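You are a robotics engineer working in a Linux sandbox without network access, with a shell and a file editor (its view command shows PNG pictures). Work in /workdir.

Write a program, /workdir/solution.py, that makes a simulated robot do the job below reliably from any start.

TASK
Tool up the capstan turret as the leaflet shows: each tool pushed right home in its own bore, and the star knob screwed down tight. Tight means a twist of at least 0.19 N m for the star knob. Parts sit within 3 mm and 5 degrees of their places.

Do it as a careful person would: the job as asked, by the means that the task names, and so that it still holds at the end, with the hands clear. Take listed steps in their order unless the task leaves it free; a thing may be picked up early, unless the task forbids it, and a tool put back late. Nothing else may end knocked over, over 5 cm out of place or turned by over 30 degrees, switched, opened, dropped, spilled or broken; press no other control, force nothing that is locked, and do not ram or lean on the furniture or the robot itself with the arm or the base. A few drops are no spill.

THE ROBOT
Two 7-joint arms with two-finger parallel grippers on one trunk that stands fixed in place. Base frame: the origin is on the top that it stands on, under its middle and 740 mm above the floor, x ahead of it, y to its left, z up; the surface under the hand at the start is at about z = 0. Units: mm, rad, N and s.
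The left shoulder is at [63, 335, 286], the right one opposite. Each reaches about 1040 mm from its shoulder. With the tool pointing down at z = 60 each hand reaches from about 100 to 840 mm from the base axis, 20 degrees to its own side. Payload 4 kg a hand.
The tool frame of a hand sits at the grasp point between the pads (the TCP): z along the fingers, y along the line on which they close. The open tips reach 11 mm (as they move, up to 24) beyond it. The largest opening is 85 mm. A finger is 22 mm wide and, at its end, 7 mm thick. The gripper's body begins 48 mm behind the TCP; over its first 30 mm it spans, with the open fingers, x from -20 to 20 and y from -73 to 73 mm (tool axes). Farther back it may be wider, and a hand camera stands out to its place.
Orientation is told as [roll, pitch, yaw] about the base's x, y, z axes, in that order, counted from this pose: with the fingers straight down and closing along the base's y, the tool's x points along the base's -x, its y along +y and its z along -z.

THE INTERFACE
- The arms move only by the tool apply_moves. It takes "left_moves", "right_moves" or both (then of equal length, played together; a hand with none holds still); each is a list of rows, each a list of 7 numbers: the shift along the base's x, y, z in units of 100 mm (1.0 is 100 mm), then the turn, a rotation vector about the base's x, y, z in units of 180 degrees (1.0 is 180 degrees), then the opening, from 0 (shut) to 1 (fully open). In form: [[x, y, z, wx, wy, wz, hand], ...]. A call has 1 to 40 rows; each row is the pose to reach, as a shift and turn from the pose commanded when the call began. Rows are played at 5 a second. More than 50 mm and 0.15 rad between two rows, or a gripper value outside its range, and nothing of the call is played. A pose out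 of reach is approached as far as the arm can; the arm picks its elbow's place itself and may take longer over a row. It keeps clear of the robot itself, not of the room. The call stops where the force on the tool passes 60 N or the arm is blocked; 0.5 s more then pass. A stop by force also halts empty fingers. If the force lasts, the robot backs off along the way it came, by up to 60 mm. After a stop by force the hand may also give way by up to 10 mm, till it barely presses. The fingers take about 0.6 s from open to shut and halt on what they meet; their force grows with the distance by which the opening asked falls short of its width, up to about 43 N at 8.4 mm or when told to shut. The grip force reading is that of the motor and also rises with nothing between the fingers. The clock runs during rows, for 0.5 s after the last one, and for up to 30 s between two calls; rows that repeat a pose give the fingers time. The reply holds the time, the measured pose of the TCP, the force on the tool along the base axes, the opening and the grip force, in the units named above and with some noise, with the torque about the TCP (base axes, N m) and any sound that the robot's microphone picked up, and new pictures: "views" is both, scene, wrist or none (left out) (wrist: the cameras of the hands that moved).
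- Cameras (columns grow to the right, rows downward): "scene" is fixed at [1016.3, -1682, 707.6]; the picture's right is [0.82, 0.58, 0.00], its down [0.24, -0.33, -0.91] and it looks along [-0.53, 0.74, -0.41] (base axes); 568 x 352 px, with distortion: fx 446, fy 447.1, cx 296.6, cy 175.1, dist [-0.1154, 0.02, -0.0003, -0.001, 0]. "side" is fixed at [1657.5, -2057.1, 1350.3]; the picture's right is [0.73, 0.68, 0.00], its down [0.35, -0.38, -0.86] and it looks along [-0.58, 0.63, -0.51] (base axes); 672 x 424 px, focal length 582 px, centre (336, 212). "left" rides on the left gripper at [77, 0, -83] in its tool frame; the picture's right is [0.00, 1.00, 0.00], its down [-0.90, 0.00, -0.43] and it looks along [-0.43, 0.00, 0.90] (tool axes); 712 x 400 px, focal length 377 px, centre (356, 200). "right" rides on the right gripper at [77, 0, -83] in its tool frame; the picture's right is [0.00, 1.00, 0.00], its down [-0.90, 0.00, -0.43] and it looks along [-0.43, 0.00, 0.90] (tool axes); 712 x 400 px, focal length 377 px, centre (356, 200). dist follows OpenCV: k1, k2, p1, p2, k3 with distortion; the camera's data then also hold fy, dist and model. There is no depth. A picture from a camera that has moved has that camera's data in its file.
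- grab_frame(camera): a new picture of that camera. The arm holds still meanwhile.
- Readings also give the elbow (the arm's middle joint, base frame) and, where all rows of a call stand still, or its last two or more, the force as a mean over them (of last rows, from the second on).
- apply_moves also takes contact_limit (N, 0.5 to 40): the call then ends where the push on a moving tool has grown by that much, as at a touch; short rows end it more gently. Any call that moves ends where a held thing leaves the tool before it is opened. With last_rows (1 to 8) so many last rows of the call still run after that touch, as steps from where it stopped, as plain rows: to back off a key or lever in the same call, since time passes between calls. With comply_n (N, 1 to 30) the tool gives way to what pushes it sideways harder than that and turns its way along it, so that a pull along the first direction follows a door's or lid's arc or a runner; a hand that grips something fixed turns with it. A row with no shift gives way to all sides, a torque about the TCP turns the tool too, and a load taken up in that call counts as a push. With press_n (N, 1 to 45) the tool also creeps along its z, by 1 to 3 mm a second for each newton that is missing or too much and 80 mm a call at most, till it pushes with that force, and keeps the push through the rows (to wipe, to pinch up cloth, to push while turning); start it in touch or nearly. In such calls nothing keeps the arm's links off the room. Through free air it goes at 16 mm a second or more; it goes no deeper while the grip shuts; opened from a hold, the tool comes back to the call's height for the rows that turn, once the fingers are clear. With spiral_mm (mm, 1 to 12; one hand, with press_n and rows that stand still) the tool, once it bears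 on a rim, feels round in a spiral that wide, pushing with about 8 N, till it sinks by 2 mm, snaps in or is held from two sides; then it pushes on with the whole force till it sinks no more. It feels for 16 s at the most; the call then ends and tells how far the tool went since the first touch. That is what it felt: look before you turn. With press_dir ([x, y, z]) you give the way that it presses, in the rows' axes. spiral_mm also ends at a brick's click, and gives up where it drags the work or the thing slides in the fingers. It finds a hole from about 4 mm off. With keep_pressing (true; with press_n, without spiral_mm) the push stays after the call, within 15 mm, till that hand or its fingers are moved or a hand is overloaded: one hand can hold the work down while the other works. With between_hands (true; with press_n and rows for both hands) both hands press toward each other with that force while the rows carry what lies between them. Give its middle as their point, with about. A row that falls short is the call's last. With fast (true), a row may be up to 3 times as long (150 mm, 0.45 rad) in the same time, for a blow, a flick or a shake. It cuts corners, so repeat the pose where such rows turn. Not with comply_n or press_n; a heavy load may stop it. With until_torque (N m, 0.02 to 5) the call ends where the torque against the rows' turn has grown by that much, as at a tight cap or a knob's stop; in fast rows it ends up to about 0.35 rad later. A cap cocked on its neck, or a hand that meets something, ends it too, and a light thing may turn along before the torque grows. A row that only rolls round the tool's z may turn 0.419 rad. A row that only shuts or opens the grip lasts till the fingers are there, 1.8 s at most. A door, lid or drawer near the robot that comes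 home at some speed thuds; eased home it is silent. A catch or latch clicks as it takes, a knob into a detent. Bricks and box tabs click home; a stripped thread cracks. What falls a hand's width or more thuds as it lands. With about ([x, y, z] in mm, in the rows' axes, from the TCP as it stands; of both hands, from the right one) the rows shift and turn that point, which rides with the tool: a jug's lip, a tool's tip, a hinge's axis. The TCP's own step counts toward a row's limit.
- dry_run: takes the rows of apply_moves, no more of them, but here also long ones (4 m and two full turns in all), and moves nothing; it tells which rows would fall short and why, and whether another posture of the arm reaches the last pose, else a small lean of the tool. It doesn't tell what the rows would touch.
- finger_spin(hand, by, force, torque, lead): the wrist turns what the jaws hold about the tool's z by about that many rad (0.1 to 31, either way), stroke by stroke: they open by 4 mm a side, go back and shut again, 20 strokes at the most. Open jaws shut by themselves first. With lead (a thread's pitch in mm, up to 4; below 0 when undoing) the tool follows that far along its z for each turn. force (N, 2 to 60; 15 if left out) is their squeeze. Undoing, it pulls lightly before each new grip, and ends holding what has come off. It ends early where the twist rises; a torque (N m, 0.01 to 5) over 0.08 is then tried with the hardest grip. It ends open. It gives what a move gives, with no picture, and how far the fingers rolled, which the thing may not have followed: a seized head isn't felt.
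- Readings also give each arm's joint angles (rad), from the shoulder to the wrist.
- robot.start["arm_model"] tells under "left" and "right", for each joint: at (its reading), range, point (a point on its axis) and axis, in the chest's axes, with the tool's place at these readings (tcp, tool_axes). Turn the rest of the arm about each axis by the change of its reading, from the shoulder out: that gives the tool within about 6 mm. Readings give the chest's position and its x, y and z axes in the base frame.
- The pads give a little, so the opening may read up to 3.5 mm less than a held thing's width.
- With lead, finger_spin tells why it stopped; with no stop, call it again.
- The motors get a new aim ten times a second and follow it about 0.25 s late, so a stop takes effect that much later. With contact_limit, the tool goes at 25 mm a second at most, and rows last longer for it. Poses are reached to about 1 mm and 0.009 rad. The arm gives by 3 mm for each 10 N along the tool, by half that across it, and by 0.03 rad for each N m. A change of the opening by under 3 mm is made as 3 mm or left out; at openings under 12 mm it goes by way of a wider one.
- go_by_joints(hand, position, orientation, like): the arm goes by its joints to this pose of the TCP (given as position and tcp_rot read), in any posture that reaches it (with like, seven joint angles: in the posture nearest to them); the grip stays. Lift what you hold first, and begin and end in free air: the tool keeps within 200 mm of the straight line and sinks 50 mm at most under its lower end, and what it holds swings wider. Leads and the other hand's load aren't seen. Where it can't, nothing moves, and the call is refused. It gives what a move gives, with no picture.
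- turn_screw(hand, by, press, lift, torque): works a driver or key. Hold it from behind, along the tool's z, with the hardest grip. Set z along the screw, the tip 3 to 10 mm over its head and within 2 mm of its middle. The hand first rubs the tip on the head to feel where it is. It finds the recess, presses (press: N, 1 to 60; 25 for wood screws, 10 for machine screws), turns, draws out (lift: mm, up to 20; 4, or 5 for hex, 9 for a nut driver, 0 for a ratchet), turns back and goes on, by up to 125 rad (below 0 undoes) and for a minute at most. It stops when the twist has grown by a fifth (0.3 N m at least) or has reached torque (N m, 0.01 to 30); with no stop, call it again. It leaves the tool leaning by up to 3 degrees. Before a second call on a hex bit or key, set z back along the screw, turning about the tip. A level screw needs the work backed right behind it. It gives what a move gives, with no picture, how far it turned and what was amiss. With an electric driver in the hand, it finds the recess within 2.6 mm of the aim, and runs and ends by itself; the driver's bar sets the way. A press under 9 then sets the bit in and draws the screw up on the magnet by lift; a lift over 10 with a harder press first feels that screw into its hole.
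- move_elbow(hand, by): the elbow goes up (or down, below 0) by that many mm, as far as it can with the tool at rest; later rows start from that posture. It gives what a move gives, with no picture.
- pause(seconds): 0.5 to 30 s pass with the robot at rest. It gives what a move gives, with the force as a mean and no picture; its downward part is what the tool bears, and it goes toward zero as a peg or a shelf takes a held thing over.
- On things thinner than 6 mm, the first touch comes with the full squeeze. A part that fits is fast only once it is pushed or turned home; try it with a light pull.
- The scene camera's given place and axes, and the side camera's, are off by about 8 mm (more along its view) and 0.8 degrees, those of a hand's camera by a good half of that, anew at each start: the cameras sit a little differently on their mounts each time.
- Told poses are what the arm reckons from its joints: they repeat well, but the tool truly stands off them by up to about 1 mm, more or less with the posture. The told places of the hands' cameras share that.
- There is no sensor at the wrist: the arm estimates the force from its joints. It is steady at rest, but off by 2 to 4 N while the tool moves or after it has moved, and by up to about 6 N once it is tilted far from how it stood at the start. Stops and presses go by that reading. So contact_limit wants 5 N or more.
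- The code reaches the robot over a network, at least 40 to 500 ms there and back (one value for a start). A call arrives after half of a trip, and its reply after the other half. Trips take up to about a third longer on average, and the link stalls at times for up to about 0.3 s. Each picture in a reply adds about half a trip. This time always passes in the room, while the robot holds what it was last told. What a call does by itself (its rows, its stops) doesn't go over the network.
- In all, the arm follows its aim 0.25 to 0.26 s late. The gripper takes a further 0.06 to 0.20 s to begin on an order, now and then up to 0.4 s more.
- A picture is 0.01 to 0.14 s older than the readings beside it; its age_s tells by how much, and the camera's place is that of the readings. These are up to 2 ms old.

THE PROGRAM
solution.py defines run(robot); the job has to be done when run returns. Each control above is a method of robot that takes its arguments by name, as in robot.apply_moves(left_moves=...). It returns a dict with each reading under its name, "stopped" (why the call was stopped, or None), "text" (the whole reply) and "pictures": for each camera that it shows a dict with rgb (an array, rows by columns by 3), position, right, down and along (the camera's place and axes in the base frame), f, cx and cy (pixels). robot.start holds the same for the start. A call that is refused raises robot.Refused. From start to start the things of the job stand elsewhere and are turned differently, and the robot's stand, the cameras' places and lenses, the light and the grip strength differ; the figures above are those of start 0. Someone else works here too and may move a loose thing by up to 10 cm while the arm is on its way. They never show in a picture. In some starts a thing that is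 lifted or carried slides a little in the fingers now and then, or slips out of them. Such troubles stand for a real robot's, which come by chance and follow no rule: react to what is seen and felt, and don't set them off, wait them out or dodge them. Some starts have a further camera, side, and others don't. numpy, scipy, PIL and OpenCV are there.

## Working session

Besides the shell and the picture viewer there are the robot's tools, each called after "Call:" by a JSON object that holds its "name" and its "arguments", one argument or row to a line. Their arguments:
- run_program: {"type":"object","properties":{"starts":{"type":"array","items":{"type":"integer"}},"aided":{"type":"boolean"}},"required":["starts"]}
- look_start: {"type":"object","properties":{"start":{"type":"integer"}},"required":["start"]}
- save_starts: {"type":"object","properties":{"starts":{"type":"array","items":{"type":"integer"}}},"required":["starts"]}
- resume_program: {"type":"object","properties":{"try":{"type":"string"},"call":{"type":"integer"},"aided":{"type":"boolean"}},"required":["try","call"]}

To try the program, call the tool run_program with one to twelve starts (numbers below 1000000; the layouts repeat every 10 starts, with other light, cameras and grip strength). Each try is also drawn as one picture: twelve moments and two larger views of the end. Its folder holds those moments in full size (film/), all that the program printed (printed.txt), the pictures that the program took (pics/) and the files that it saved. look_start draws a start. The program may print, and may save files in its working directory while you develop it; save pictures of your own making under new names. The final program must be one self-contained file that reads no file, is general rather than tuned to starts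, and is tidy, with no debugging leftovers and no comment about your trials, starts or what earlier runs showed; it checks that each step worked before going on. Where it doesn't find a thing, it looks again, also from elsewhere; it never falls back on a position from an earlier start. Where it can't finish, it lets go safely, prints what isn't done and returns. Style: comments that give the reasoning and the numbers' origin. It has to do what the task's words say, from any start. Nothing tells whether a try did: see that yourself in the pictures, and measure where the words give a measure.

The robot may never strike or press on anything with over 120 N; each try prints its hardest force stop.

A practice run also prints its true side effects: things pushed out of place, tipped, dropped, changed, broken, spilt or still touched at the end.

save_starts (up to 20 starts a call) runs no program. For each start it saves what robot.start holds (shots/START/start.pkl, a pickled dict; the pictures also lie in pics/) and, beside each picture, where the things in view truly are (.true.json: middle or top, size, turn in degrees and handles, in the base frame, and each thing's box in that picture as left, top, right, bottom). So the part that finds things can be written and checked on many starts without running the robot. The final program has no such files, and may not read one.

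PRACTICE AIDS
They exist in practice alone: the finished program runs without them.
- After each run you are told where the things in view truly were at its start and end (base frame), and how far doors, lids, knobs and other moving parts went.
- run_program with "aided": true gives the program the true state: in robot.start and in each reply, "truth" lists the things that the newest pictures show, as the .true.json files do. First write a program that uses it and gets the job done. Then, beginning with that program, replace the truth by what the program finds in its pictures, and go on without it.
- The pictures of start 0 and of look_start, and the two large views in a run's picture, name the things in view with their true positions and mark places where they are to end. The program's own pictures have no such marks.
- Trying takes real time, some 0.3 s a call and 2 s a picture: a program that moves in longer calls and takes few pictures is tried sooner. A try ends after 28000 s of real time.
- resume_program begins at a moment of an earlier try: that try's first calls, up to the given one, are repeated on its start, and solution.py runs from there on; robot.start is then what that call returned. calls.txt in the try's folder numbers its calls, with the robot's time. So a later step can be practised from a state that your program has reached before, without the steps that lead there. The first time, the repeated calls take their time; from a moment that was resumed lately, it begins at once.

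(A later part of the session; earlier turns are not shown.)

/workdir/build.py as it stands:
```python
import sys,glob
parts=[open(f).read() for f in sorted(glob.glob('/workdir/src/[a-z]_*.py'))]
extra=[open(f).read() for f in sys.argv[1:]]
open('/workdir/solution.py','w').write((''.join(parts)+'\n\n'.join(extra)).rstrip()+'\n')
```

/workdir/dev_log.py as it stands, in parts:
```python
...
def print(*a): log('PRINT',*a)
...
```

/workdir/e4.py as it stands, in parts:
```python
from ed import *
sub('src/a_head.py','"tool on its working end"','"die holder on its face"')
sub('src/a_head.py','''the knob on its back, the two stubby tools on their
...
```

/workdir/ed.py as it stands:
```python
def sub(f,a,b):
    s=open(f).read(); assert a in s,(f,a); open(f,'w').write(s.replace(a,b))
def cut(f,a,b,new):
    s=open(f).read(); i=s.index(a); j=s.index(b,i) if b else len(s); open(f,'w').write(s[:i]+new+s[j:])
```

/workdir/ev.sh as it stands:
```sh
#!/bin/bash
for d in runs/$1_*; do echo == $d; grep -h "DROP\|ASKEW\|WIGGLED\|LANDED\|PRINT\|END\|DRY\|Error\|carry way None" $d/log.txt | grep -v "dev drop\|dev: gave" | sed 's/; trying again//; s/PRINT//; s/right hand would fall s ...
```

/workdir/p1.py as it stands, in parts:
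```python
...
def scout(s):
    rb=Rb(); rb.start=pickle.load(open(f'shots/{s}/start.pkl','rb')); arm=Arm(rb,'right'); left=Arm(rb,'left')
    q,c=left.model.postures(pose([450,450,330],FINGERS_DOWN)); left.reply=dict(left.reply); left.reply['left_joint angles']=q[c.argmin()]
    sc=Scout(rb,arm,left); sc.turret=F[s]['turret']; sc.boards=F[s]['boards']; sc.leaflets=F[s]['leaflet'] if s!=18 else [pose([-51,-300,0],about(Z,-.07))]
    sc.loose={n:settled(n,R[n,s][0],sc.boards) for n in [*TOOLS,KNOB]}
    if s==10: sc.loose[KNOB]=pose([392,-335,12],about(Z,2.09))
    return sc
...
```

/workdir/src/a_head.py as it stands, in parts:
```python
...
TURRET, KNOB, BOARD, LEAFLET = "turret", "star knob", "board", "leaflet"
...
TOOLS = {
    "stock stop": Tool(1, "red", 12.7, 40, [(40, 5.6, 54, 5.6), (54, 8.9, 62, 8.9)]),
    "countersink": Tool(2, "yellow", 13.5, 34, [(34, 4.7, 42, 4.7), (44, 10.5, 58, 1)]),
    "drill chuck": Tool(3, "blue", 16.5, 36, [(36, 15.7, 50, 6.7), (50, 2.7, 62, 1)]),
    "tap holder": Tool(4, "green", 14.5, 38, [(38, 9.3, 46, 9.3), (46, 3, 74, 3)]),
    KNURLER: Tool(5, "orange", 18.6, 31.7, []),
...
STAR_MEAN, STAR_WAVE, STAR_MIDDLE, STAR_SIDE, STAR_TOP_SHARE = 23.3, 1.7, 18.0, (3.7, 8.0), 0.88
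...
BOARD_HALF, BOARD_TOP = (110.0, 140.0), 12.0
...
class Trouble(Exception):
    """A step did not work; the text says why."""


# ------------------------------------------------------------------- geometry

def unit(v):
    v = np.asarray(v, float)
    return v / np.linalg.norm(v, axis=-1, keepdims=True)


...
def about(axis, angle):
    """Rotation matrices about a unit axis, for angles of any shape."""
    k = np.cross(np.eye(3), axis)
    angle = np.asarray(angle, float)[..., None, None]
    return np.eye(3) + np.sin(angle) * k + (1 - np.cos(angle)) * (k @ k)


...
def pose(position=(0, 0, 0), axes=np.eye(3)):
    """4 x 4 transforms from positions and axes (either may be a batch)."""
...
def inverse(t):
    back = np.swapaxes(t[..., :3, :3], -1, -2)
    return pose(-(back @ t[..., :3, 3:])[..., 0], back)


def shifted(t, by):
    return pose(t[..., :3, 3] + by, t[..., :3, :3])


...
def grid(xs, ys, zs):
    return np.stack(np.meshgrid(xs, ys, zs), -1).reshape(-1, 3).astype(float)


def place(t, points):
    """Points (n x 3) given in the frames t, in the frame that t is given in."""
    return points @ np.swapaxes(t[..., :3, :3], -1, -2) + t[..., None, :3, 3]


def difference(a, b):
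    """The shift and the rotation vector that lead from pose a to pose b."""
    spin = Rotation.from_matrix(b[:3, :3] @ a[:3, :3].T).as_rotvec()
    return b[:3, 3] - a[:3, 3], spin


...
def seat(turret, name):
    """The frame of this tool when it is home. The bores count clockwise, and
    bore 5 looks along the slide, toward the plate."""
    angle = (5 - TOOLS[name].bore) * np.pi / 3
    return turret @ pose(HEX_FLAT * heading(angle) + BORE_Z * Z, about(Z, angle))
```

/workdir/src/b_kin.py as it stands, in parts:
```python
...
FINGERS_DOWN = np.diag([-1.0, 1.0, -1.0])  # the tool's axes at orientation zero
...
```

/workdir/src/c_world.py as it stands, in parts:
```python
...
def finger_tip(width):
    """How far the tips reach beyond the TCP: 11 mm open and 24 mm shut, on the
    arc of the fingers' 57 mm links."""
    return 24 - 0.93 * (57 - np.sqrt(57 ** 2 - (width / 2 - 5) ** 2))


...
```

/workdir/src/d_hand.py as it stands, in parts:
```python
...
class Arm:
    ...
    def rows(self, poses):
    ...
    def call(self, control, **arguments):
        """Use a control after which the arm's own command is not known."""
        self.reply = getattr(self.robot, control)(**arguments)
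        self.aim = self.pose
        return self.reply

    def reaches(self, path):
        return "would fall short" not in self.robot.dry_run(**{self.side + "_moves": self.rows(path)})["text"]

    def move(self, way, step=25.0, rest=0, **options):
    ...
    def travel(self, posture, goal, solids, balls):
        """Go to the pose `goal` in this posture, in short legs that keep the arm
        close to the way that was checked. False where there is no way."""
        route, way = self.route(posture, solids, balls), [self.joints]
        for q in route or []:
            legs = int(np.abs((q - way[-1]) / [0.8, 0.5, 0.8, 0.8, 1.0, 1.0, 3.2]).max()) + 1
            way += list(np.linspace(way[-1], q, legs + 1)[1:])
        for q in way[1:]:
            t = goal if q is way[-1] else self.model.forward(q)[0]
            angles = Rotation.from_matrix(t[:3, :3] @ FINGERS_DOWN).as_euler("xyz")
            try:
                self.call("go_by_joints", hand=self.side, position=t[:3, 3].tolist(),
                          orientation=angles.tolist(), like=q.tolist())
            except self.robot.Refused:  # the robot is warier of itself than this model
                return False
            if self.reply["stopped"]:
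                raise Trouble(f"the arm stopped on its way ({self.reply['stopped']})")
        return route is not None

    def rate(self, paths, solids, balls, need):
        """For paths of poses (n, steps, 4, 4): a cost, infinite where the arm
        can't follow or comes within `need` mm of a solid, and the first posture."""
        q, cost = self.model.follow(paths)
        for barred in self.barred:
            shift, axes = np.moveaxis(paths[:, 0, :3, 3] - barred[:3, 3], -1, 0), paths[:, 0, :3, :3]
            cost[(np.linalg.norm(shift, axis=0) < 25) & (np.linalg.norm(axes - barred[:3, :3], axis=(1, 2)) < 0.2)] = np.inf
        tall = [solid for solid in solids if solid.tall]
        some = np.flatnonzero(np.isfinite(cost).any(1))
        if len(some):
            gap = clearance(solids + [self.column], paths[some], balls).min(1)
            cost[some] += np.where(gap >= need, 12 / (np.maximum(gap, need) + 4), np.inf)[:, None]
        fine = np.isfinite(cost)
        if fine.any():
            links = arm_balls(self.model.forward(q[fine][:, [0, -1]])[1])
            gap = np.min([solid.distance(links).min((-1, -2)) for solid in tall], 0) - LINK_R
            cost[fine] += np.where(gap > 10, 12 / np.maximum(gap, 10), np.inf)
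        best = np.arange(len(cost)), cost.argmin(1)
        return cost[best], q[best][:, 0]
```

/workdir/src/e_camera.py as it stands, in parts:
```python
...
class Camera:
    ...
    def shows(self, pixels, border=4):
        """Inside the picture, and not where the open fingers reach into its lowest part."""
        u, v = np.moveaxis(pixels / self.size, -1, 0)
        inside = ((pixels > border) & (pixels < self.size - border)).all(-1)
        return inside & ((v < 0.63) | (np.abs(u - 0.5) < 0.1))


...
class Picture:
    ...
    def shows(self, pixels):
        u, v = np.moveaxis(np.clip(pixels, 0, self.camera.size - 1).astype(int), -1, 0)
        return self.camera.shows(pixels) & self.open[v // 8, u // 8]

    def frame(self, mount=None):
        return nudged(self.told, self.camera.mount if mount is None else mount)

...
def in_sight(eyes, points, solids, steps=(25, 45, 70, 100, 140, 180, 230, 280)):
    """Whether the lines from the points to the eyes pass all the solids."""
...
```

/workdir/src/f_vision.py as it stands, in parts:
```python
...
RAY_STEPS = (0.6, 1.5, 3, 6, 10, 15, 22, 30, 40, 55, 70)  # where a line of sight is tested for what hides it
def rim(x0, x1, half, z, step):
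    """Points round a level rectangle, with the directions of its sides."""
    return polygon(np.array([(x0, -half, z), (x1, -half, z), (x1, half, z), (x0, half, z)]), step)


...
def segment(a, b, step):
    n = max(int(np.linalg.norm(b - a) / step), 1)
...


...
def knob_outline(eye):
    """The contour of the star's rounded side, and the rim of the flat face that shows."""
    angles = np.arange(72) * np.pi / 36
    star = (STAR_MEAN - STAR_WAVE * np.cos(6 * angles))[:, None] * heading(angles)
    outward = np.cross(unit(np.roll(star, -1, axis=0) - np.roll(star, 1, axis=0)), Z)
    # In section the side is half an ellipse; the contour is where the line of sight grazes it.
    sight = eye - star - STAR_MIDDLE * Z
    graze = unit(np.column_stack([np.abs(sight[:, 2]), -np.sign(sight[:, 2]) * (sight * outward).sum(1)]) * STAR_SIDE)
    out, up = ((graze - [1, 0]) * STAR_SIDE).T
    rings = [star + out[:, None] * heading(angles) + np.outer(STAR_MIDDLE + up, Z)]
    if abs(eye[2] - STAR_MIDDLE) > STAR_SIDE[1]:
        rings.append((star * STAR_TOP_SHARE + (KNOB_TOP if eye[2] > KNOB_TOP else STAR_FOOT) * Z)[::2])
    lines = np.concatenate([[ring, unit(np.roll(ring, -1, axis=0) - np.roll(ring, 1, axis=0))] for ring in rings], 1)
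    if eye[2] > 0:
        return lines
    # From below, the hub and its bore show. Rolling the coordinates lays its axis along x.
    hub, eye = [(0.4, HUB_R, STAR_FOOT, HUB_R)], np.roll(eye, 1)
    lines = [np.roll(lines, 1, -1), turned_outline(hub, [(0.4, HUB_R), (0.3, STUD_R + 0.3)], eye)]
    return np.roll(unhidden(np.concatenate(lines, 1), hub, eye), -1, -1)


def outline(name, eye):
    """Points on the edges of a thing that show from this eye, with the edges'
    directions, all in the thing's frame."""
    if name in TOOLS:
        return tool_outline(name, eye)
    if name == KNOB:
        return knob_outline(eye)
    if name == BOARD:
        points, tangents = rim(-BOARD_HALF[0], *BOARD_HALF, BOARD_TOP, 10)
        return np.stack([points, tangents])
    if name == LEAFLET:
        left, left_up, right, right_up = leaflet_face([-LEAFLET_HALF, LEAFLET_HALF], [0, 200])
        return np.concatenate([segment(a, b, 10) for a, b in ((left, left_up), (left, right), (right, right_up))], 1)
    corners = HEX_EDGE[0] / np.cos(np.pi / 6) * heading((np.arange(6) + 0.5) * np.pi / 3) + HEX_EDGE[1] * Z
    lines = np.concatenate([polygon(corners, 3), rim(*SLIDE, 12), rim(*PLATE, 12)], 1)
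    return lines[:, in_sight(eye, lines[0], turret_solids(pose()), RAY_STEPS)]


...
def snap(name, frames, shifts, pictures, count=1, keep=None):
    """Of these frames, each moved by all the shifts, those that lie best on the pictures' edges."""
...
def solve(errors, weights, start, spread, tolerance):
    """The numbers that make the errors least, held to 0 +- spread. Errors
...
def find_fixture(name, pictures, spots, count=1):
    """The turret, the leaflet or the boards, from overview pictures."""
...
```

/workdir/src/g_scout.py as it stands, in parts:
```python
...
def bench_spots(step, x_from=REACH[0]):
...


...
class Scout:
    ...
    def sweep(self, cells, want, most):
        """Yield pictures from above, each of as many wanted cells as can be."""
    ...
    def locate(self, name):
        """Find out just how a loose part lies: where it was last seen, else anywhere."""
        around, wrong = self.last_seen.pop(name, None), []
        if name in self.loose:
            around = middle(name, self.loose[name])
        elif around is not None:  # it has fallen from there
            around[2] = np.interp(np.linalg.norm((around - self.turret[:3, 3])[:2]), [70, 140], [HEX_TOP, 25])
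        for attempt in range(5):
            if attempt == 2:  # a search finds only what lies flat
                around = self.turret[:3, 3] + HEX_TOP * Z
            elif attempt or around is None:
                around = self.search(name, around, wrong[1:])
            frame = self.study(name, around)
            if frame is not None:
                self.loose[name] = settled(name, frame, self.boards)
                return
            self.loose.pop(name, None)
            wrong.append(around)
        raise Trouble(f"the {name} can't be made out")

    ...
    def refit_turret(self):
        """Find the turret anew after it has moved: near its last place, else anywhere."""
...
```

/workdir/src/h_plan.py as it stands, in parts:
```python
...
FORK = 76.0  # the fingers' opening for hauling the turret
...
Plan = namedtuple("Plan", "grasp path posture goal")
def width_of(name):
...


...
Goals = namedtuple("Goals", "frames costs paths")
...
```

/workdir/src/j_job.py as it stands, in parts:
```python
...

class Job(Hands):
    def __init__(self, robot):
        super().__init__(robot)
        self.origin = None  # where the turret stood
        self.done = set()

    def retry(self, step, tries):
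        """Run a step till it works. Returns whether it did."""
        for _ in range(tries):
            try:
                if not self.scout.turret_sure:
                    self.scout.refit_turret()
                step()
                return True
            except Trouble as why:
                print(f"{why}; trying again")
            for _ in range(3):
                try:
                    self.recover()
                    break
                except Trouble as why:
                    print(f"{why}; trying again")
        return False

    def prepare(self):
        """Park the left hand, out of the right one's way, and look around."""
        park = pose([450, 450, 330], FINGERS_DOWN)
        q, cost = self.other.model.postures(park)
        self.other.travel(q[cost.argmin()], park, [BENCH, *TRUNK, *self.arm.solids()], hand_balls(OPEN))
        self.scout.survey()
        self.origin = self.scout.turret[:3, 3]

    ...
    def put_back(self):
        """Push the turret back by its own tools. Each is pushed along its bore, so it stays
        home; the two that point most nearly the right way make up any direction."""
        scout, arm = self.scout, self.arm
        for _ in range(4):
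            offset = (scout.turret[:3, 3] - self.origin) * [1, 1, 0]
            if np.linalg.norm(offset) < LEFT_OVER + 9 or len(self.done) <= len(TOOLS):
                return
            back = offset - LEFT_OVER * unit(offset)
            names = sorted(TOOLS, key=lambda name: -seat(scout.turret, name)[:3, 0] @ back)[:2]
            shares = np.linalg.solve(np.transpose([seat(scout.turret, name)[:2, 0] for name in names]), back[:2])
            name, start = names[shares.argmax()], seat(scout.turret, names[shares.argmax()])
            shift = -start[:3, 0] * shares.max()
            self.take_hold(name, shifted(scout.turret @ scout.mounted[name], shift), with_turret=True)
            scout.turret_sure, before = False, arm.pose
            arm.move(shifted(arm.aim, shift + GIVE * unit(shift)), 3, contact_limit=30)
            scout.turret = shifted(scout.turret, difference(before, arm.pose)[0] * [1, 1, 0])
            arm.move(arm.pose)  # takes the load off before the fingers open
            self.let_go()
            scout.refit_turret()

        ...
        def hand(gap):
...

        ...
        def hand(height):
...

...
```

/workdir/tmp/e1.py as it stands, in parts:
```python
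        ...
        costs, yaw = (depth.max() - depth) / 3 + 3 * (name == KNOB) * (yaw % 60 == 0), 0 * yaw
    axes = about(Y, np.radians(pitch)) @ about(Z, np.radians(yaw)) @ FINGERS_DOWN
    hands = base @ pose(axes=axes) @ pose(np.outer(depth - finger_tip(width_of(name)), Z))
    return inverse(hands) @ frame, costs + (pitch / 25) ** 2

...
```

```bash
cd /workdir && awk 'length>112{print FILENAME":"FNR": "$0}' src/*.py
```

```text
src/d_hand.py:147:             cost[(np.linalg.norm(shift, axis=0) < 25) & (np.linalg.norm(axes - barred[:3, :3], axis=(1, 2)) < 0.2)] = np.inf
src/f_vision.py:49:         return [("light", 1, ring * 4 + SHANK_LENGTH * Z), ("grey", 1.5, ring * 15), ("ground", 1.5, ring * 33 - 15 * Z)]
src/f_vision.py:129:     graze = unit(np.column_stack([np.abs(sight[:, 2]), -np.sign(sight[:, 2]) * (sight * outward).sum(1)]) * STAR_SIDE)
src/f_vision.py:134:     lines = np.concatenate([[ring, unit(np.roll(ring, -1, axis=0) - np.roll(ring, 1, axis=0))] for ring in rings], 1)
src/f_vision.py:155:         return np.concatenate([segment(a, b, 10) for a, b in ((left, left_up), (left, right), (right, right_up))], 1)
src/g_scout.py:239:         """Whether a part that was taken for loose sits in its bore or on the stud. It then counts as mounted."""
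src/g_scout.py:265:             self.turret = [*find_fixture(TURRET, list(self.sweep(cells, want, 5)), bench_spots(10, 60)), known][0]
src/g_scout.py:312:         starts = [hand @ grasp, *snap(name, hand @ tips @ grasp, grid(steps, 0, steps) @ hand[:3, :3].T, [picture], 2, keep)]
src/g_scout.py:362:             return in_sight(picture.frame()[:3, 3], place(frame, points), hiding, RAY_STEPS) & picture.shows(pixels)
src/h_plan.py:52:     axes, tip = about(Y, np.radians(pitch)) @ about(Z, np.radians(yaw)) @ FINGERS_DOWN, finger_tip(width_of(name))
src/h_plan.py:125:     return Goals(frames.reshape(-1, 4, 4), np.broadcast_to(costs[:, None, :, None], frames.shape[:-2]).ravel(), set_downs)
src/h_plan.py:186:     hands = corner @ pose(touch, about(Y, pitch)) @ pose([-11, 0, finger_tip(FORK) - 16], about(Z, yaw) @ FINGERS_DOWN)
src/h_plan.py:191:     return Plan(inverse(hands[k]) @ turret, paths[k], q[k], shifted(turret, shift)) if np.isfinite(cost[k]) else None
src/i_hands.py:111:         """For a part that is at this frame, goals a little above free spots; the rest of the way down is felt."""
src/i_hands.py:135:         """Lay a loose part where it is out of the way and easy to take. False if the fingers can't get at it."""
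src/j_job.py:89:             scout.turret = shifted(scout.turret, (difference(plan.path[3], arm.pose)[0] - 6 * unit(shift)) * [1, 1, 0])
src/j_job.py:106:             shares = np.linalg.solve(np.transpose([seat(scout.turret, name)[:2, 0] for name in names]), back[:2])
```

```bash
cd /workdir && cat > e6.py <<'EOF'
from ed import *
sub('src/d_hand.py','''            shift, axes = np.moveaxis(paths[:, 0, :3, 3] - barred[:3, 3], -1, 0), paths[:, 0, :3, :3]
            cost[(np.linalg.norm(shift, axis=0) < 25) & (np.linalg.norm(axes - barred[:3, :3], axis=(1, 2)) < 0.2)] = np.inf
''','''            off = paths[:, 0, :3] - barred[:3]
            close = np.linalg.norm(off[..., 3], axis=1) < 25
            cost[close & (np.linalg.norm(off[..., :3], axis=(1, 2)) < 0.2)] = np.inf
''')
sub('src/f_vision.py','''SHANK_LENGTH * Z), ("grey", 1.5, ring * 15), ("ground"''','''SHANK_LENGTH * Z), ("grey", 1.5, ring * 15),
                ("ground"''')
sub('src/f_vision.py','''    outward = np.cross(unit(np.roll(star, -1, axis=0) - np.roll(star, 1, axis=0)), Z)
''','''
    def tangents(ring):
        return unit(np.roll(ring, -1, axis=0) - np.roll(ring, 1, axis=0))

''')
sub('src/f_vision.py','''    graze = unit(np.column_stack([np.abs(sight[:, 2]), -np.sign(sight[:, 2]) * (sight * outward).sum(1)]) * STAR_SIDE)
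''','''    above, outside = sight[:, 2], (sight * np.cross(tangents(star), Z)).sum(1)
    graze = unit(np.column_stack([np.abs(above), -np.sign(above) * outside]) * STAR_SIDE)
''')
sub('src/f_vision.py','[[ring, unit(np.roll(ring, -1, axis=0) - np.roll(ring, 1, axis=0))] for ring in rings]','[[ring, tangents(ring)] for ring in rings]')
sub('src/f_vision.py','''        return np.concatenate([segment(a, b, 10) for a, b in ((left, left_up), (left, right), (right, right_up))], 1)
''','''        sides = (left, left_up), (left, right), (right, right_up)
        return np.concatenate([segment(a, b, 10) for a, b in sides], 1)
''')
sub('src/f_vision.py','''        points, tangents = rim(-BOARD_HALF[0], *BOARD_HALF, BOARD_TOP, 10)
        return np.stack([points, tangents])
''','''        return rim(-BOARD_HALF[0], *BOARD_HALF, BOARD_TOP, 10)
''')
sub('src/g_scout.py','''"""Whether a part that was taken for loose sits in its bore or on the stud. It then counts as mounted."""''','''"""Whether a part taken for loose sits in its bore or on the stud. It then counts as mounted."""''')
sub('src/g_scout.py','''            self.turret = [*find_fixture(TURRET, list(self.sweep(cells, want, 5)), bench_spots(10, 60)), known][0]
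''','''            found = find_fixture(TURRET, list(self.sweep(cells, want, 5)), bench_spots(10, 60))
            self.turret = found[0] if found else known
''')
sub('src/g_scout.py','''        starts = [hand @ grasp, *snap(name, hand @ tips @ grasp, grid(steps, 0, steps) @ hand[:3, :3].T, [picture], 2, keep)]
''','''        slides = grid(steps, 0, steps) @ hand[:3, :3].T
        starts = [hand @ grasp, *snap(name, hand @ tips @ grasp, slides, [picture], 2, keep)]
''')
sub('src/g_scout.py','''            return in_sight(picture.frame()[:3, 3], place(frame, points), hiding, RAY_STEPS) & picture.shows(pixels)
''','''            free = in_sight(picture.frame()[:3, 3], place(frame, points), hiding, RAY_STEPS)
            return free & picture.shows(pixels)
''')
sub('src/h_plan.py','''    axes, tip = about(Y, np.radians(pitch)) @ about(Z, np.radians(yaw)) @ FINGERS_DOWN, finger_tip(width_of(name))
''','''    axes = about(Y, np.radians(pitch)) @ about(Z, np.radians(yaw)) @ FINGERS_DOWN
    tip = finger_tip(width_of(name))
''')
sub('src/h_plan.py','''    return Goals(frames.reshape(-1, 4, 4), np.broadcast_to(costs[:, None, :, None], frames.shape[:-2]).ravel(), set_downs)
''','''    costs = np.broadcast_to(costs[:, None, :, None], frames.shape[:-2])
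    return Goals(frames.reshape(-1, 4, 4), costs.ravel(), set_downs)
''')
sub('src/h_plan.py','''    hands = corner @ pose(touch, about(Y, pitch)) @ pose([-11, 0, finger_tip(FORK) - 16], about(Z, yaw) @ FINGERS_DOWN)
''','''    edges = pose([-11, 0, finger_tip(FORK) - 16], about(Z, yaw) @ FINGERS_DOWN)
    hands = corner @ pose(touch, about(Y, pitch)) @ edges
''')
sub('src/h_plan.py','''    return Plan(inverse(hands[k]) @ turret, paths[k], q[k], shifted(turret, shift)) if np.isfinite(cost[k]) else None
''','''    plan = Plan(inverse(hands[k]) @ turret, paths[k], q[k], shifted(turret, shift))
    return plan if np.isfinite(cost[k]) else None
''')
sub('src/i_hands.py','''"""For a part that is at this frame, goals a little above free spots; the rest of the way down is felt."""''','''"""For a part at this frame, goals a little above free spots; the rest of the way is felt."""''')
sub('src/i_hands.py','''"""Lay a loose part where it is out of the way and easy to take. False if the fingers can't get at it."""''','''"""Lay a loose part where it is out of the way and easy to take. False if it can't be gripped."""''')
sub('src/j_job.py','''            scout.turret = shifted(scout.turret, (difference(plan.path[3], arm.pose)[0] - 6 * unit(shift)) * [1, 1, 0])
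''','''            gone = difference(plan.path[3], arm.pose)[0] - 6 * unit(shift)  # the fingers began 6 mm behind it
            scout.turret = shifted(scout.turret, gone * [1, 1, 0])
''')
sub('src/j_job.py','''            names = sorted(TOOLS, key=lambda name: -seat(scout.turret, name)[:3, 0] @ back)[:2]
            shares = np.linalg.solve(np.transpose([seat(scout.turret, name)[:2, 0] for name in names]), back[:2])
            name, start = names[shares.argmax()], seat(scout.turret, names[shares.argmax()])
            shift = -start[:3, 0] * shares.max()
''','''            axes = {name: seat(scout.turret, name)[:3, 0] for name in TOOLS}
            names = sorted(TOOLS, key=lambda name: -axes[name] @ back)[:2]
            shares = np.linalg.solve(np.transpose([axes[name][:2] for name in names]), back[:2])
            name = names[shares.argmax()]
            shift = -axes[name] * shares.max()
''')
# refusals
sub('src/a_head.py','''    """A step did not work; the text says why."""
''','''    """A step did not work; the text says why."""


class Refusal(Trouble):
    """The robot has turned a call down, and nothing has moved."""
''')
sub('src/d_hand.py','''        self.reply = getattr(self.robot, control)(**arguments)
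        self.aim''','''        try:
            self.reply = getattr(self.robot, control)(**arguments)
        except self.robot.Refused as why:
            raise Refusal(f"{control} was refused ({why})") from why
        self.aim''')
sub('src/d_hand.py','except self.robot.Refused:  # the robot is warier','except Refusal:  # the robot is warier')
sub('src/d_hand.py','''        return "would fall short" not in self.robot.dry_run(**{self.side + "_moves": self.rows(path)})["text"]
''','''        try:
            reply = self.robot.dry_run(**{self.side + "_moves": self.rows(path)})
        except self.robot.Refused:  # too long a way
            return False
        return "would fall short" not in reply["text"]
''')
cut('src/j_job.py','    def retry','    def prepare','''    def retry(self, step, tries):
        """Run a step till it works. Returns whether it did."""
        for _ in range(tries):
            if attempt(lambda: self.scout.turret_sure or self.scout.refit_turret()) and attempt(step):
                return True
            for _ in range(3):
                if attempt(self.recover):
                    break
        return False

''')
sub('src/j_job.py','''class Job(Hands):''','''def attempt(step):
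    """Whether a step has worked. A fit to a useless picture may also fail in its arithmetic."""
    try:
        step()
    except (Trouble, np.linalg.LinAlgError) as why:
        print(f"trying again: {why}")
        return False
    return True


class Job(Hands):''')
sub('src/g_scout.py','''        for attempt in range(5):
            if attempt == 2:''','''        for count in range(5):
            if count == 2:''')
sub('src/g_scout.py','elif attempt or around is None','elif count or around is None')
EOF
PYTHONPATH=. python e6.py; python build.py; awk 'length>112{print FILENAME":"FNR": "$0}' src/*.py; python q6.py 019_start25 | tail -3; sed -i "s/s\/; trying again\/\//s\/trying again: \/\//" ev.sh; cat ev.sh | cut -c150-300; python q3.py 0 2>&1 | tail -12
```

```text
019_start25 [94, 95] tap holder True 0.65 [ 0.45 -0.04 -0.36] [' (0.79 [', ' [0.613,']
019_start25 [122, 123] star knob True 0.74 [ 0.05  0.1  -0.25] [' (0.87 [', ' [0.734,']
019_start25 [127, 128] stock stop True 0.68 [ 0.54  0.07 -0.17] [' (0.85 [', ' [0.689,', ' [0.58, ']

: gave" | sed 's/trying again: //; s/PRINT//; s/right hand would fall short//; s/stopped in row [0-9]* (right hand)//; s/; the commanded pose.*//' | cu
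009_start10 b2 sto 3/3 0.55 0.15|cou 2/2 0.67 0.11|dri 1/1 0.54 0.00|tap 2/2 0.61 0.54|knu 1/2 0.68 0.58|die 1/1 0.72 0.24|sta 0/0 0.00 0.52|
009_start12 b2 sto 1/1 0.68 0.17|cou 3/3 0.73 0.00|dri 2/3 0.65 0.08|tap 2/2 0.66 0.00|knu 0/1 0.00 0.73|die 3/3 0.72 0.34|sta 1/2 0.71 0.36|
009_start14 b2 sto 2/1 0.69 0.15|cou 3/3 0.65 0.00|dri 2/2 0.65 0.00|tap 2/3 0.64 0.00|knu 3/3 0.76 0.05|die 2/2 0.72 0.36|sta 1/3 0.51 0.39|
009_start16 b2 sto 2/2 0.69 0.16|cou 2/3 0.68 0.37|dri 3/3 0.60 0.00|tap 1/1 0.51 0.12|knu 2/2 0.67 0.11|die 3/3 0.58 0.21|sta 1/1 0.73 0.49|
009_start18 b2 sto 2/2 0.59 0.00|cou 3/3 0.69 0.00|dri 4/4 0.66 0.00|tap 1/3 0.56 0.59|knu 0/2 0.00 0.57|die 2/2 0.73 0.33|sta 1/3 0.71 0.34|
014_start13 b2 sto 4/4 0.68 0.00|cou 2/2 0.67 0.08|dri 2/2 0.66 0.13|tap 1/1 0.60 0.00|knu 6/7 0.72 0.33|die 2/3 0.65 0.66|sta 3/4 0.78 0.55|
016_start20 b2 sto 1/3 0.55 0.15|cou 4/4 0.61 0.11|dri 3/3 0.58 0.25|tap 0/4 0.00 0.58|knu 1/1 0.65 0.15|die 2/3 0.53 0.31|sta 2/3 0.66 0.35|
016_start22 b2 sto 0/1 0.00 0.63|cou 5/5 0.65 0.08|dri 3/3 0.59 0.10|tap 4/7 0.60 0.33|knu 3/4 0.66 0.48|die 2/2 0.67 0.33|sta 2/3 0.63 0.50|
016_start27 b2 sto 4/4 0.72 0.15|cou 4/4 0.60 0.00|dri 3/4 0.65 0.10|tap 2/2 0.59 0.00|knu 2/2 0.66 0.22|die 2/3 0.70 0.38|sta 1/2 0.66 0.33|
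431 MB
```

```bash
cd /workdir && python build.py dev_log.py && rm -rf runs/01[0-3]_* 2>/dev/null; df -h /workdir | tail -1
```

```text
/dev/vda        252G  8.6G   73G  11% /
```

Call:
{"name": "run_program", "arguments": {
  "starts": [29,30,31,32,33,34],
  "aided": true
}}

```text
start 29: the program ran to its end; ended at 1444 s after 536 calls; force stops 0; side effects: none; picture: runs/022_start29/film.png
truly, at the start (base frame, mm): capstan turret middle [211.0, -313.0, 49.0], turned 93.0 degrees; stock stop middle [172.0, -609.0, 25.0], turned -170.0 degrees; countersink middle [168.0, -169.0, 14.0], turned -179.0 degrees; drill chuck middle [374.0, -602.0, 29.0], turned -30.0 degrees; tap holder middle [289.0, -141.0, 27.0], turned 29.0 degrees; knurling head middle [70.0, -449.0, 19.0], turned -156.0 degrees; die holder middle [181.0, -71.0, 33.0], turned -152.0 degrees; star knob middle [374.0, 41.0, 18.0], turned 129.0 degrees; turret parts board middle [247.0, -623.0, 8.0], turned 94.0 degrees; turret parts board middle [224.0, -42.0, 8.0], turned 92.0 degrees
truly, at the end (base frame, mm): capstan turret middle [248.0, -313.0, 49.0], turned 94.0 degrees; stock stop middle [310.0, -368.0, 63.0], turned -26.0 degrees; countersink middle [254.0, -403.0, 64.0], turned -86.0 degrees; drill chuck middle [193.0, -375.0, 63.0], turned -146.0 degrees; tap holder middle [184.0, -305.0, 63.0], turned 154.0 degrees; knurling head middle [246.0, -278.0, 63.0], turned 94.0 degrees; die holder middle [294.0, -308.0, 64.0], turned 34.0 degrees; star knob middle [249.0, -338.0, 101.0], turned -88.0 degrees; brown postal box inner wall middle [352.0, 520.0, 2.0], turned to 0.0 degrees (shut 90.0, open 0.0); brown postal box wall top middle [330.0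, 520.0, 2.0], turned to 0.0 degrees (shut 90.0, open 0.0); brown postal box left front ear middle [308.0, 420.0, 2.0], turned to 0.0 degrees (shut 90.0, open 0.0); brown postal box front wall middle [307.0, 520.0, 2.0], turned to -0.0 degrees (shut 90.0, open 0.0); turret parts board middle [247.0, -623.0, 8.0], turned 94.0 degrees; brown postal box right front ear middle [308.0, 620.0, 2.0], turned to 0.0 degrees (shut 90.0, open 0.0); brown postal box left side middle [217.0, 419.0, 2.0], turned to 0.0 degrees (shut 90.0, open 0.0); brown postal box middle [217.0, 520.0, 2.0], turned 90.0 degrees
truly, parts that move: brown postal box inner wall turns from 90 (shut) to 0 (open) degrees: 0 at the start, 0 to 0 on the way, 0 at the end; brown postal box wall top turns from 90 (shut) to 0 (open) degrees: 0 at the start, 0 to 0 on the way, 0 at the end; brown postal box left front ear turns from 90 (shut) to 0 (open) degrees: 0 at the start, 0 to 0 on the way, 0 at the end; brown postal box front wall turns from 90 (shut) to 0 (open) degrees: -0 at the start, -0 to -0 on the way, -0 at the end; brown postal box right front ear turns from 90 (shut) to 0 (open) degrees: 0 at the start, 0 to 0 on the way, 0 at the end; brown postal box left side turns from 90 (shut) to 0 (open) degrees: 0 at the start, 0 to 0 on the way, 0 at the end; brown postal box right side turns from 90 (shut) to 0 (open) degrees: 0 at the start, 0 to 0 on the way, 0 at the end; brown postal box left back ear turns from 90 (shut) to 0 (open) degrees: 0 at the start, 0 to 0 on the way, 0 at the end

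start 30: the program ran to its end; ended at 966 s after 341 calls; force stops 0; side effects: none; picture: runs/022_start30/film.png
truly, at the start (base frame, mm): capstan turret middle [222.0, -639.0, 49.0], turned 81.0 degrees; stock stop middle [416.0, -786.0, 13.0], turned -76.0 degrees; countersink middle [345.0, -641.0, 14.0], turned -60.0 degrees; drill chuck middle [57.0, -878.0, 17.0], turned -89.0 degrees; tap holder middle [207.0, -268.0, 27.0], turned -15.0 degrees; knurling head middle [102.0, -1087.0, 19.0], turned -82.0 degrees; die holder middle [389.0, -444.0, 33.0], turned 93.0 degrees; star knob middle [392.0, -335.0, 25.0], turned 120.0 degrees; brown postal box left front ear middle [358.0, 70.0, 2.0], turned to 0.0 degrees (shut 90.0, open 0.0); brown postal box left side middle [267.0, 69.0, 2.0], turned to 0.0 degrees (shut 90.0, open 0.0); turret parts board middle [281.0, -369.0, 8.0], turned 85.0 degrees; brown postal box left back ear middle [177.0, 70.0, 2.0], turned to 0.0 degrees (shut 90.0, open 0.0); brown postal box wall top middle [380.0, 170.0, 2.0], turned to 0.0 degrees (shut 90.0, open 0.0); brown postal box front wall middle [358.0, 170.0, 2.0], turned to -0.0 degrees (shut 90.0, open 0.0); brown postal box inner wall middle [402.0, 170.0, 2.0], turned to 0.0 degrees (shut 90.0, open 0.0); brown postal box middle [267.0, 170.0, 2.0], turned 90.0 degrees
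truly, at the end (base frame, mm): capstan turret middle [222.0, -639.0, 49.0], turned 81.0 degrees; stock stop middle [270.0, -706.0, 63.0], turned -39.0 degrees; countersink middle [208.0, -729.0, 63.0], turned -99.0 degrees; drill chuck middle [155.0, -688.0, 63.0], turned -159.0 degrees; tap holder middle [161.0, -618.0, 63.0], turned 141.0 degrees; knurling head middle [227.0, -605.0, 63.0], turned 81.0 degrees; die holder middle [268.0, -645.0, 64.0], turned 21.0 degrees; star knob middle [218.0, -664.0, 101.0], turned -21.0 degrees; turret leaflet middle [-66.0, -661.0, 133.0], turned 94.0 degrees; vee block middle [360.0, 390.0, 13.0], turned 96.0 degrees; turret parts board middle [250.0, -979.0, 8.0], turned 83.0 degrees; setting block middle [260.0, 400.0, 10.0], turned 85.0 degrees; brown postal box right front ear middle [358.0, 270.0, 2.0], turned to 0.0 degrees (shut 90.0, open 0.0); brown postal box right side middle [267.0, 271.0, 2.0], turned to 0.0 degrees (shut 90.0, open 0.0); brown postal box inner wall middle [402.0, 170.0, 2.0], turned to 0.0 degrees (shut 90.0, open 0.0); slip gauge case middle [160.0, 395.0, 11.0], turned 93.0 degrees
truly, parts that move: brown postal box left front ear turns from 90 (shut) to 0 (open) degrees: 0 at the start, 0 to 0 on the way, 0 at the end; brown postal box left side turns from 90 (shut) to 0 (open) degrees: 0 at the start, 0 to 0 on the way, 0 at the end; brown postal box left back ear turns from 90 (shut) to 0 (open) degrees: 0 at the start, 0 to 0 on the way, 0 at the end; brown postal box wall top turns from 90 (shut) to 0 (open) degrees: 0 at the start, 0 to 0 on the way, 0 at the end; brown postal box front wall turns from 90 (shut) to 0 (open) degrees: -0 at the start, -0 to -0 on the way, -0 at the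 end; brown postal box inner wall turns from 90 (shut) to 0 (open) degrees: 0 at the start, 0 to 0 on the way, 0 at the end; brown postal box right front ear turns from 90 (shut) to 0 (open) degrees: 0 at the start, 0 to 0 on the way, 0 at the end; brown postal box right side turns from 90 (shut) to 0 (open) degrees: 0 at the start, 0 to 0 on the way, 0 at the end

start 31: the program ran to its end; ended at 1095 s after 369 calls; force stops 0; side effects: none; picture: runs/022_start31/film.png
truly, at the start (base frame, mm): capstan turret middle [221.0, -685.0, 49.0], turned 97.0 degrees; stock stop middle [156.0, -1068.0, 25.0], turned -137.0 degrees; countersink middle [179.0, -362.0, 26.0], turned 23.0 degrees; drill chuck middle [385.0, -746.0, 17.0], turned -60.0 degrees; tap holder middle [430.0, -307.0, 15.0], turned 131.0 degrees; knurling head middle [363.0, -1003.0, 31.0], turned -134.0 degrees; die holder middle [414.0, -484.0, 33.0], turned 29.0 degrees; star knob middle [320.0, -392.0, 25.0], turned 31.0 degrees; turret leaflet middle [-69.0, -700.0, 133.0], turned 103.0 degrees; brown postal box left front ear middle [358.0, 70.0, 2.0], turned to 0.0 degrees (shut 90.0, open 0.0); brown postal box left side middle [267.0, 69.0, 2.0], turned to 0.0 degrees (shut 90.0, open 0.0); brown postal box inner wall middle [402.0, 170.0, 2.0], turned to 0.0 degrees (shut 90.0, open 0.0); brown postal box wall top middle [380.0, 170.0, 2.0], turned to 0.0 degrees (shut 90.0, open 0.0)
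truly, at the end (base frame, mm): capstan turret middle [221.0, -685.0, 49.0], turned 97.0 degrees; stock stop middle [286.0, -737.0, 63.0], turned -23.0 degrees; countersink middle [231.0, -775.0, 63.0], turned -83.0 degrees; drill chuck middle [169.0, -751.0, 63.0], turned -143.0 degrees; tap holder middle [156.0, -681.0, 63.0], turned 157.0 degrees; knurling head middle [217.0, -651.0, 63.0], turned 97.0 degrees; die holder middle [267.0, -678.0, 64.0], turned 37.0 degrees; star knob middle [224.0, -710.0, 101.0], turned -156.0 degrees; vee block middle [360.0, 390.0, 13.0], turned 96.0 degrees; setting block middle [260.0, 400.0, 10.0], turned 85.0 degrees; brown postal box right front ear middle [358.0, 270.0, 2.0], turned to 0.0 degrees (shut 90.0, open 0.0); turret parts board middle [278.0, -396.0, 8.0], turned 97.0 degrees; brown postal box right side middle [267.0, 271.0, 2.0], turned to 0.0 degrees (shut 90.0, open 0.0); turret parts board middle [262.0, -989.0, 8.0], turned 81.0 degrees; brown postal box inner wall middle [402.0, 170.0, 2.0], turned to 0.0 degrees (shut 90.0, open 0.0); slip gauge case middle [160.0, 395.0, 11.0], turned 93.0 degrees
truly, parts that move: brown postal box left front ear turns from 90 (shut) to 0 (open) degrees: 0 at the start, 0 to 0 on the way, 0 at the end; brown postal box left side turns from 90 (shut) to 0 (open) degrees: 0 at the start, 0 to 0 on the way, 0 at the end; brown postal box inner wall turns from 90 (shut) to 0 (open) degrees: 0 at the start, 0 to 0 on the way, 0 at the end; brown postal box wall top turns from 90 (shut) to 0 (open) degrees: 0 at the start, 0 to 0 on the way, 0 at the end; brown postal box front wall turns from 90 (shut) to 0 (open) degrees: -0 at the start, -0 to -0 on the way, -0 at the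 end; brown postal box right front ear turns from 90 (shut) to 0 (open) degrees: 0 at the start, 0 to 0 on the way, 0 at the end; brown postal box right side turns from 90 (shut) to 0 (open) degrees: 0 at the start, 0 to 0 on the way, 0 at the end; brown postal box left back ear turns from 90 (shut) to 0 (open) degrees: 0 at the start, 0 to 0 on the way, 0 at the end

start 32: the program ran to its end; ended at 905 s after 319 calls; force stops 0; side effects: none; picture: runs/022_start32/film.png
truly, at the start (base frame, mm): capstan turret middle [221.0, -658.0, 49.0], turned 97.0 degrees; stock stop middle [157.0, -1085.0, 17.0], turned -104.0 degrees; countersink middle [359.0, -631.0, 14.0], turned 152.0 degrees; drill chuck middle [306.0, -897.0, 29.0], turned 39.0 degrees; tap holder middle [283.0, -429.0, 27.0], turned -11.0 degrees; knurling head middle [387.0, -1016.0, 31.0], turned -36.0 degrees; die holder middle [344.0, -221.0, 21.0], turned 166.0 degrees; star knob middle [427.0, -378.0, 14.0], turned 172.0 degrees; turret leaflet middle [-81.0, -661.0, 133.0], turned 85.0 degrees; brown postal box left front ear middle [358.0, 70.0, 2.0], turned to 0.0 degrees (shut 90.0, open 0.0); brown postal box inner wall middle [402.0, 170.0, 2.0], turned to 0.0 degrees (shut 90.0, open 0.0); brown postal box wall top middle [380.0, 170.0, 2.0], turned to 0.0 degrees (shut 90.0, open 0.0); brown postal box front wall middle [357.0, 170.0, 2.0], turned to -0.0 degrees (shut 90.0, open 0.0); brown postal box left side middle [267.0, 69.0, 2.0], turned to 0.0 degrees (shut 90.0, open 0.0)
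truly, at the end (base frame, mm): capstan turret middle [221.0, -658.0, 49.0], turned 97.0 degrees; stock stop middle [285.0, -709.0, 64.0], turned -23.0 degrees; countersink middle [231.0, -748.0, 63.0], turned -83.0 degrees; drill chuck middle [170.0, -723.0, 63.0], turned -143.0 degrees; tap holder middle [156.0, -654.0, 63.0], turned 157.0 degrees; knurling head middle [217.0, -624.0, 63.0], turned 97.0 degrees; die holder middle [267.0, -651.0, 64.0], turned 37.0 degrees; star knob middle [224.0, -683.0, 101.0], turned 55.0 degrees; turret parts board middle [258.0, -984.0, 8.0], turned 70.0 degrees; vee block middle [360.0, 390.0, 13.0], turned 96.0 degrees; turret leaflet middle [-81.0, -661.0, 133.0], turned 85.0 degrees; setting block middle [260.0, 400.0, 10.0], turned 85.0 degrees; brown postal box right front ear middle [358.0, 270.0, 2.0], turned to 0.0 degrees (shut 90.0, open 0.0); brown postal box right side middle [267.0, 271.0, 2.0], turned to 0.0 degrees (shut 90.0, open 0.0); brown postal box inner wall middle [402.0, 170.0, 2.0], turned to 0.0 degrees (shut 90.0, open 0.0); slip gauge case middle [160.0, 395.0, 11.0], turned 93.0 degrees
truly, parts that move: brown postal box left front ear turns from 90 (shut) to 0 (open) degrees: 0 at the start, 0 to 0 on the way, 0 at the end; brown postal box inner wall turns from 90 (shut) to 0 (open) degrees: 0 at the start, 0 to 0 on the way, 0 at the end; brown postal box wall top turns from 90 (shut) to 0 (open) degrees: 0 at the start, 0 to 0 on the way, 0 at the end; brown postal box front wall turns from 90 (shut) to 0 (open) degrees: -0 at the start, -0 to -0 on the way, -0 at the end; brown postal box left side turns from 90 (shut) to 0 (open) degrees: 0 at the start, 0 to 0 on the way, 0 at the end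; brown postal box right front ear turns from 90 (shut) to 0 (open) degrees: 0 at the start, 0 to 0 on the way, 0 at the end; brown postal box right side turns from 90 (shut) to 0 (open) degrees: 0 at the start, 0 to 0 on the way, 0 at the end; brown postal box left back ear turns from 90 (shut) to 0 (open) degrees: 0 at the start, 0 to 0 on the way, 0 at the end

start 33: the program ran to its end; ended at 1187 s after 426 calls; force stops 0; side effects: none; picture: runs/022_start33/film.png
truly, at the start (base frame, mm): capstan turret middle [200.0, -330.0, 49.0], turned 91.0 degrees; stock stop middle [286.0, -570.0, 25.0], turned -17.0 degrees; countersink middle [314.0, 126.0, 16.0], turned 62.0 degrees; drill chuck middle [276.0, -696.0, 29.0], turned -52.0 degrees; tap holder middle [45.0, 141.0, 15.0], turned -122.0 degrees; knurling head middle [323.0, -297.0, 19.0], turned -128.0 degrees; die holder middle [386.0, -23.0, 33.0], turned -157.0 degrees; star knob middle [297.0, 4.0, 25.0], turned 26.0 degrees; turret parts board middle [237.0, -8.0, 8.0], turned 93.0 degrees; turret parts board middle [217.0, -637.0, 8.0], turned 87.0 degrees
truly, at the end (base frame, mm): capstan turret middle [237.0, -333.0, 49.0], turned 91.0 degrees; stock stop middle [297.0, -391.0, 64.0], turned -29.0 degrees; countersink middle [239.0, -423.0, 64.0], turned -89.0 degrees; drill chuck middle [180.0, -393.0, 64.0], turned -149.0 degrees; tap holder middle [174.0, -323.0, 63.0], turned 151.0 degrees; knurling head middle [237.0, -299.0, 63.0], turned 91.0 degrees; die holder middle [283.0, -331.0, 64.0], turned 31.0 degrees; star knob middle [238.0, -358.0, 101.0], turned -100.0 degrees; turret parts board middle [217.0, -637.0, 8.0], turned 87.0 degrees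; brown postal box inner wall middle [352.0, 520.0, 2.0], turned to 0.0 degrees (shut 90.0, open 0.0); brown postal box wall top middle [330.0, 520.0, 2.0], turned to 0.0 degrees (shut 90.0, open 0.0); brown postal box left front ear middle [308.0, 420.0, 2.0], turned to 0.0 degrees (shut 90.0, open 0.0); brown postal box front wall middle [308.0, 520.0, 2.0], turned to -0.0 degrees (shut 90.0, open 0.0); brown postal box right front ear middle [309.0, 620.0, 2.0], turned to 0.0 degrees (shut 90.0, open 0.0); brown postal box left side middle [217.0, 419.0, 2.0], turned to 0.0 degrees (shut 90.0, open 0.0); brown postal box middle [217.0, 520.0, 2.0], turned 90.0 degrees
truly, parts that move: brown postal box left front ear turns from 90 (shut) to 0 (open) degrees: 0 at the start, 0 to 0 on the way, 0 at the end; brown postal box inner wall turns from 90 (shut) to 0 (open) degrees: 0 at the start, 0 to 0 on the way, 0 at the end; brown postal box wall top turns from 90 (shut) to 0 (open) degrees: 0 at the start, 0 to 0 on the way, 0 at the end; brown postal box front wall turns from 90 (shut) to 0 (open) degrees: -0 at the start, -0 to -0 on the way, -0 at the end; brown postal box right front ear turns from 90 (shut) to 0 (open) degrees: 0 at the start, 0 to 0 on the way, 0 at the end; brown postal box left side turns from 90 (shut) to 0 (open) degrees: 0 at the start, 0 to 0 on the way, 0 at the end; brown postal box right side turns from 90 (shut) to 0 (open) degrees: 0 at the start, 0 to 0 on the way, 0 at the end; brown postal box left back ear turns from 90 (shut) to 0 (open) degrees: 0 at the start, 0 to 0 on the way, 0 at the end

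start 34: the program ran to its end; ended at 926 s after 322 calls; force stops 0; side effects: none; picture: runs/022_start34/film.png
truly, at the start (base frame, mm): capstan turret middle [246.0, -636.0, 49.0], turned 86.0 degrees; stock stop middle [114.0, -765.0, 13.0], turned 121.0 degrees; countersink middle [365.0, -664.0, 14.0], turned -77.0 degrees; drill chuck middle [432.0, -842.0, 17.0], turned -95.0 degrees; tap holder middle [120.0, -587.0, 15.0], turned 46.0 degrees; knurling head middle [411.0, -750.0, 19.0], turned -6.0 degrees; die holder middle [236.0, -438.0, 33.0], turned -121.0 degrees; star knob middle [386.0, -297.0, 25.0], turned 97.0 degrees; turret leaflet middle [-72.0, -632.0, 133.0], turned 83.0 degrees; brown postal box left front ear middle [358.0, 70.0, 2.0], turned to 0.0 degrees (shut 90.0, open 0.0); brown postal box inner wall middle [402.0, 170.0, 2.0], turned to 0.0 degrees (shut 90.0, open 0.0); brown postal box left side middle [267.0, 69.0, 2.0], turned to 0.0 degrees (shut 90.0, open 0.0); brown postal box wall top middle [380.0, 170.0, 2.0], turned to 0.0 degrees (shut 90.0, open 0.0); brown postal box front wall middle [357.0, 170.0, 2.0], turned to -0.0 degrees (shut 90.0, open 0.0)
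truly, at the end (base frame, mm): capstan turret middle [246.0, -636.0, 49.0], turned 86.0 degrees; stock stop middle [300.0, -698.0, 63.0], turned -34.0 degrees; countersink middle [240.0, -726.0, 63.0], turned -94.0 degrees; drill chuck middle [184.0, -691.0, 64.0], turned -154.0 degrees; tap holder middle [183.0, -620.0, 63.0], turned 146.0 degrees; knurling head middle [248.0, -601.0, 63.0], turned 86.0 degrees; die holder middle [292.0, -637.0, 64.0], turned 26.0 degrees; star knob middle [244.0, -661.0, 101.0], turned 169.0 degrees; vee block middle [360.0, 390.0, 13.0], turned 96.0 degrees; turret parts board middle [285.0, -970.0, 8.0], turned 100.0 degrees; turret leaflet middle [-72.0, -632.0, 133.0], turned 83.0 degrees; setting block middle [260.0, 400.0, 10.0], turned 85.0 degrees; brown postal box right front ear middle [358.0, 270.0, 2.0], turned to 0.0 degrees (shut 90.0, open 0.0); brown postal box right side middle [267.0, 271.0, 2.0], turned to 0.0 degrees (shut 90.0, open 0.0); brown postal box inner wall middle [402.0, 170.0, 2.0], turned to 0.0 degrees (shut 90.0, open 0.0); slip gauge case middle [160.0, 395.0, 11.0], turned 93.0 degrees
truly, parts that move: brown postal box left front ear turns from 90 (shut) to 0 (open) degrees: 0 at the start, 0 to 0 on the way, 0 at the end; brown postal box inner wall turns from 90 (shut) to 0 (open) degrees: 0 at the start, 0 to 0 on the way, 0 at the end; brown postal box left side turns from 90 (shut) to 0 (open) degrees: 0 at the start, 0 to 0 on the way, 0 at the end; brown postal box wall top turns from 90 (shut) to 0 (open) degrees: 0 at the start, 0 to 0 on the way, 0 at the end; brown postal box front wall turns from 90 (shut) to 0 (open) degrees: -0 at the start, -0 to -0 on the way, -0 at the end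; brown postal box right front ear turns from 90 (shut) to 0 (open) degrees: 0 at the start, 0 to 0 on the way, 0 at the end; brown postal box right side turns from 90 (shut) to 0 (open) degrees: 0 at the start, 0 to 0 on the way, 0 at the end; brown postal box left back ear turns from 90 (shut) to 0 (open) degrees: 0 at the start, 0 to 0 on the way, 0 at the end
```

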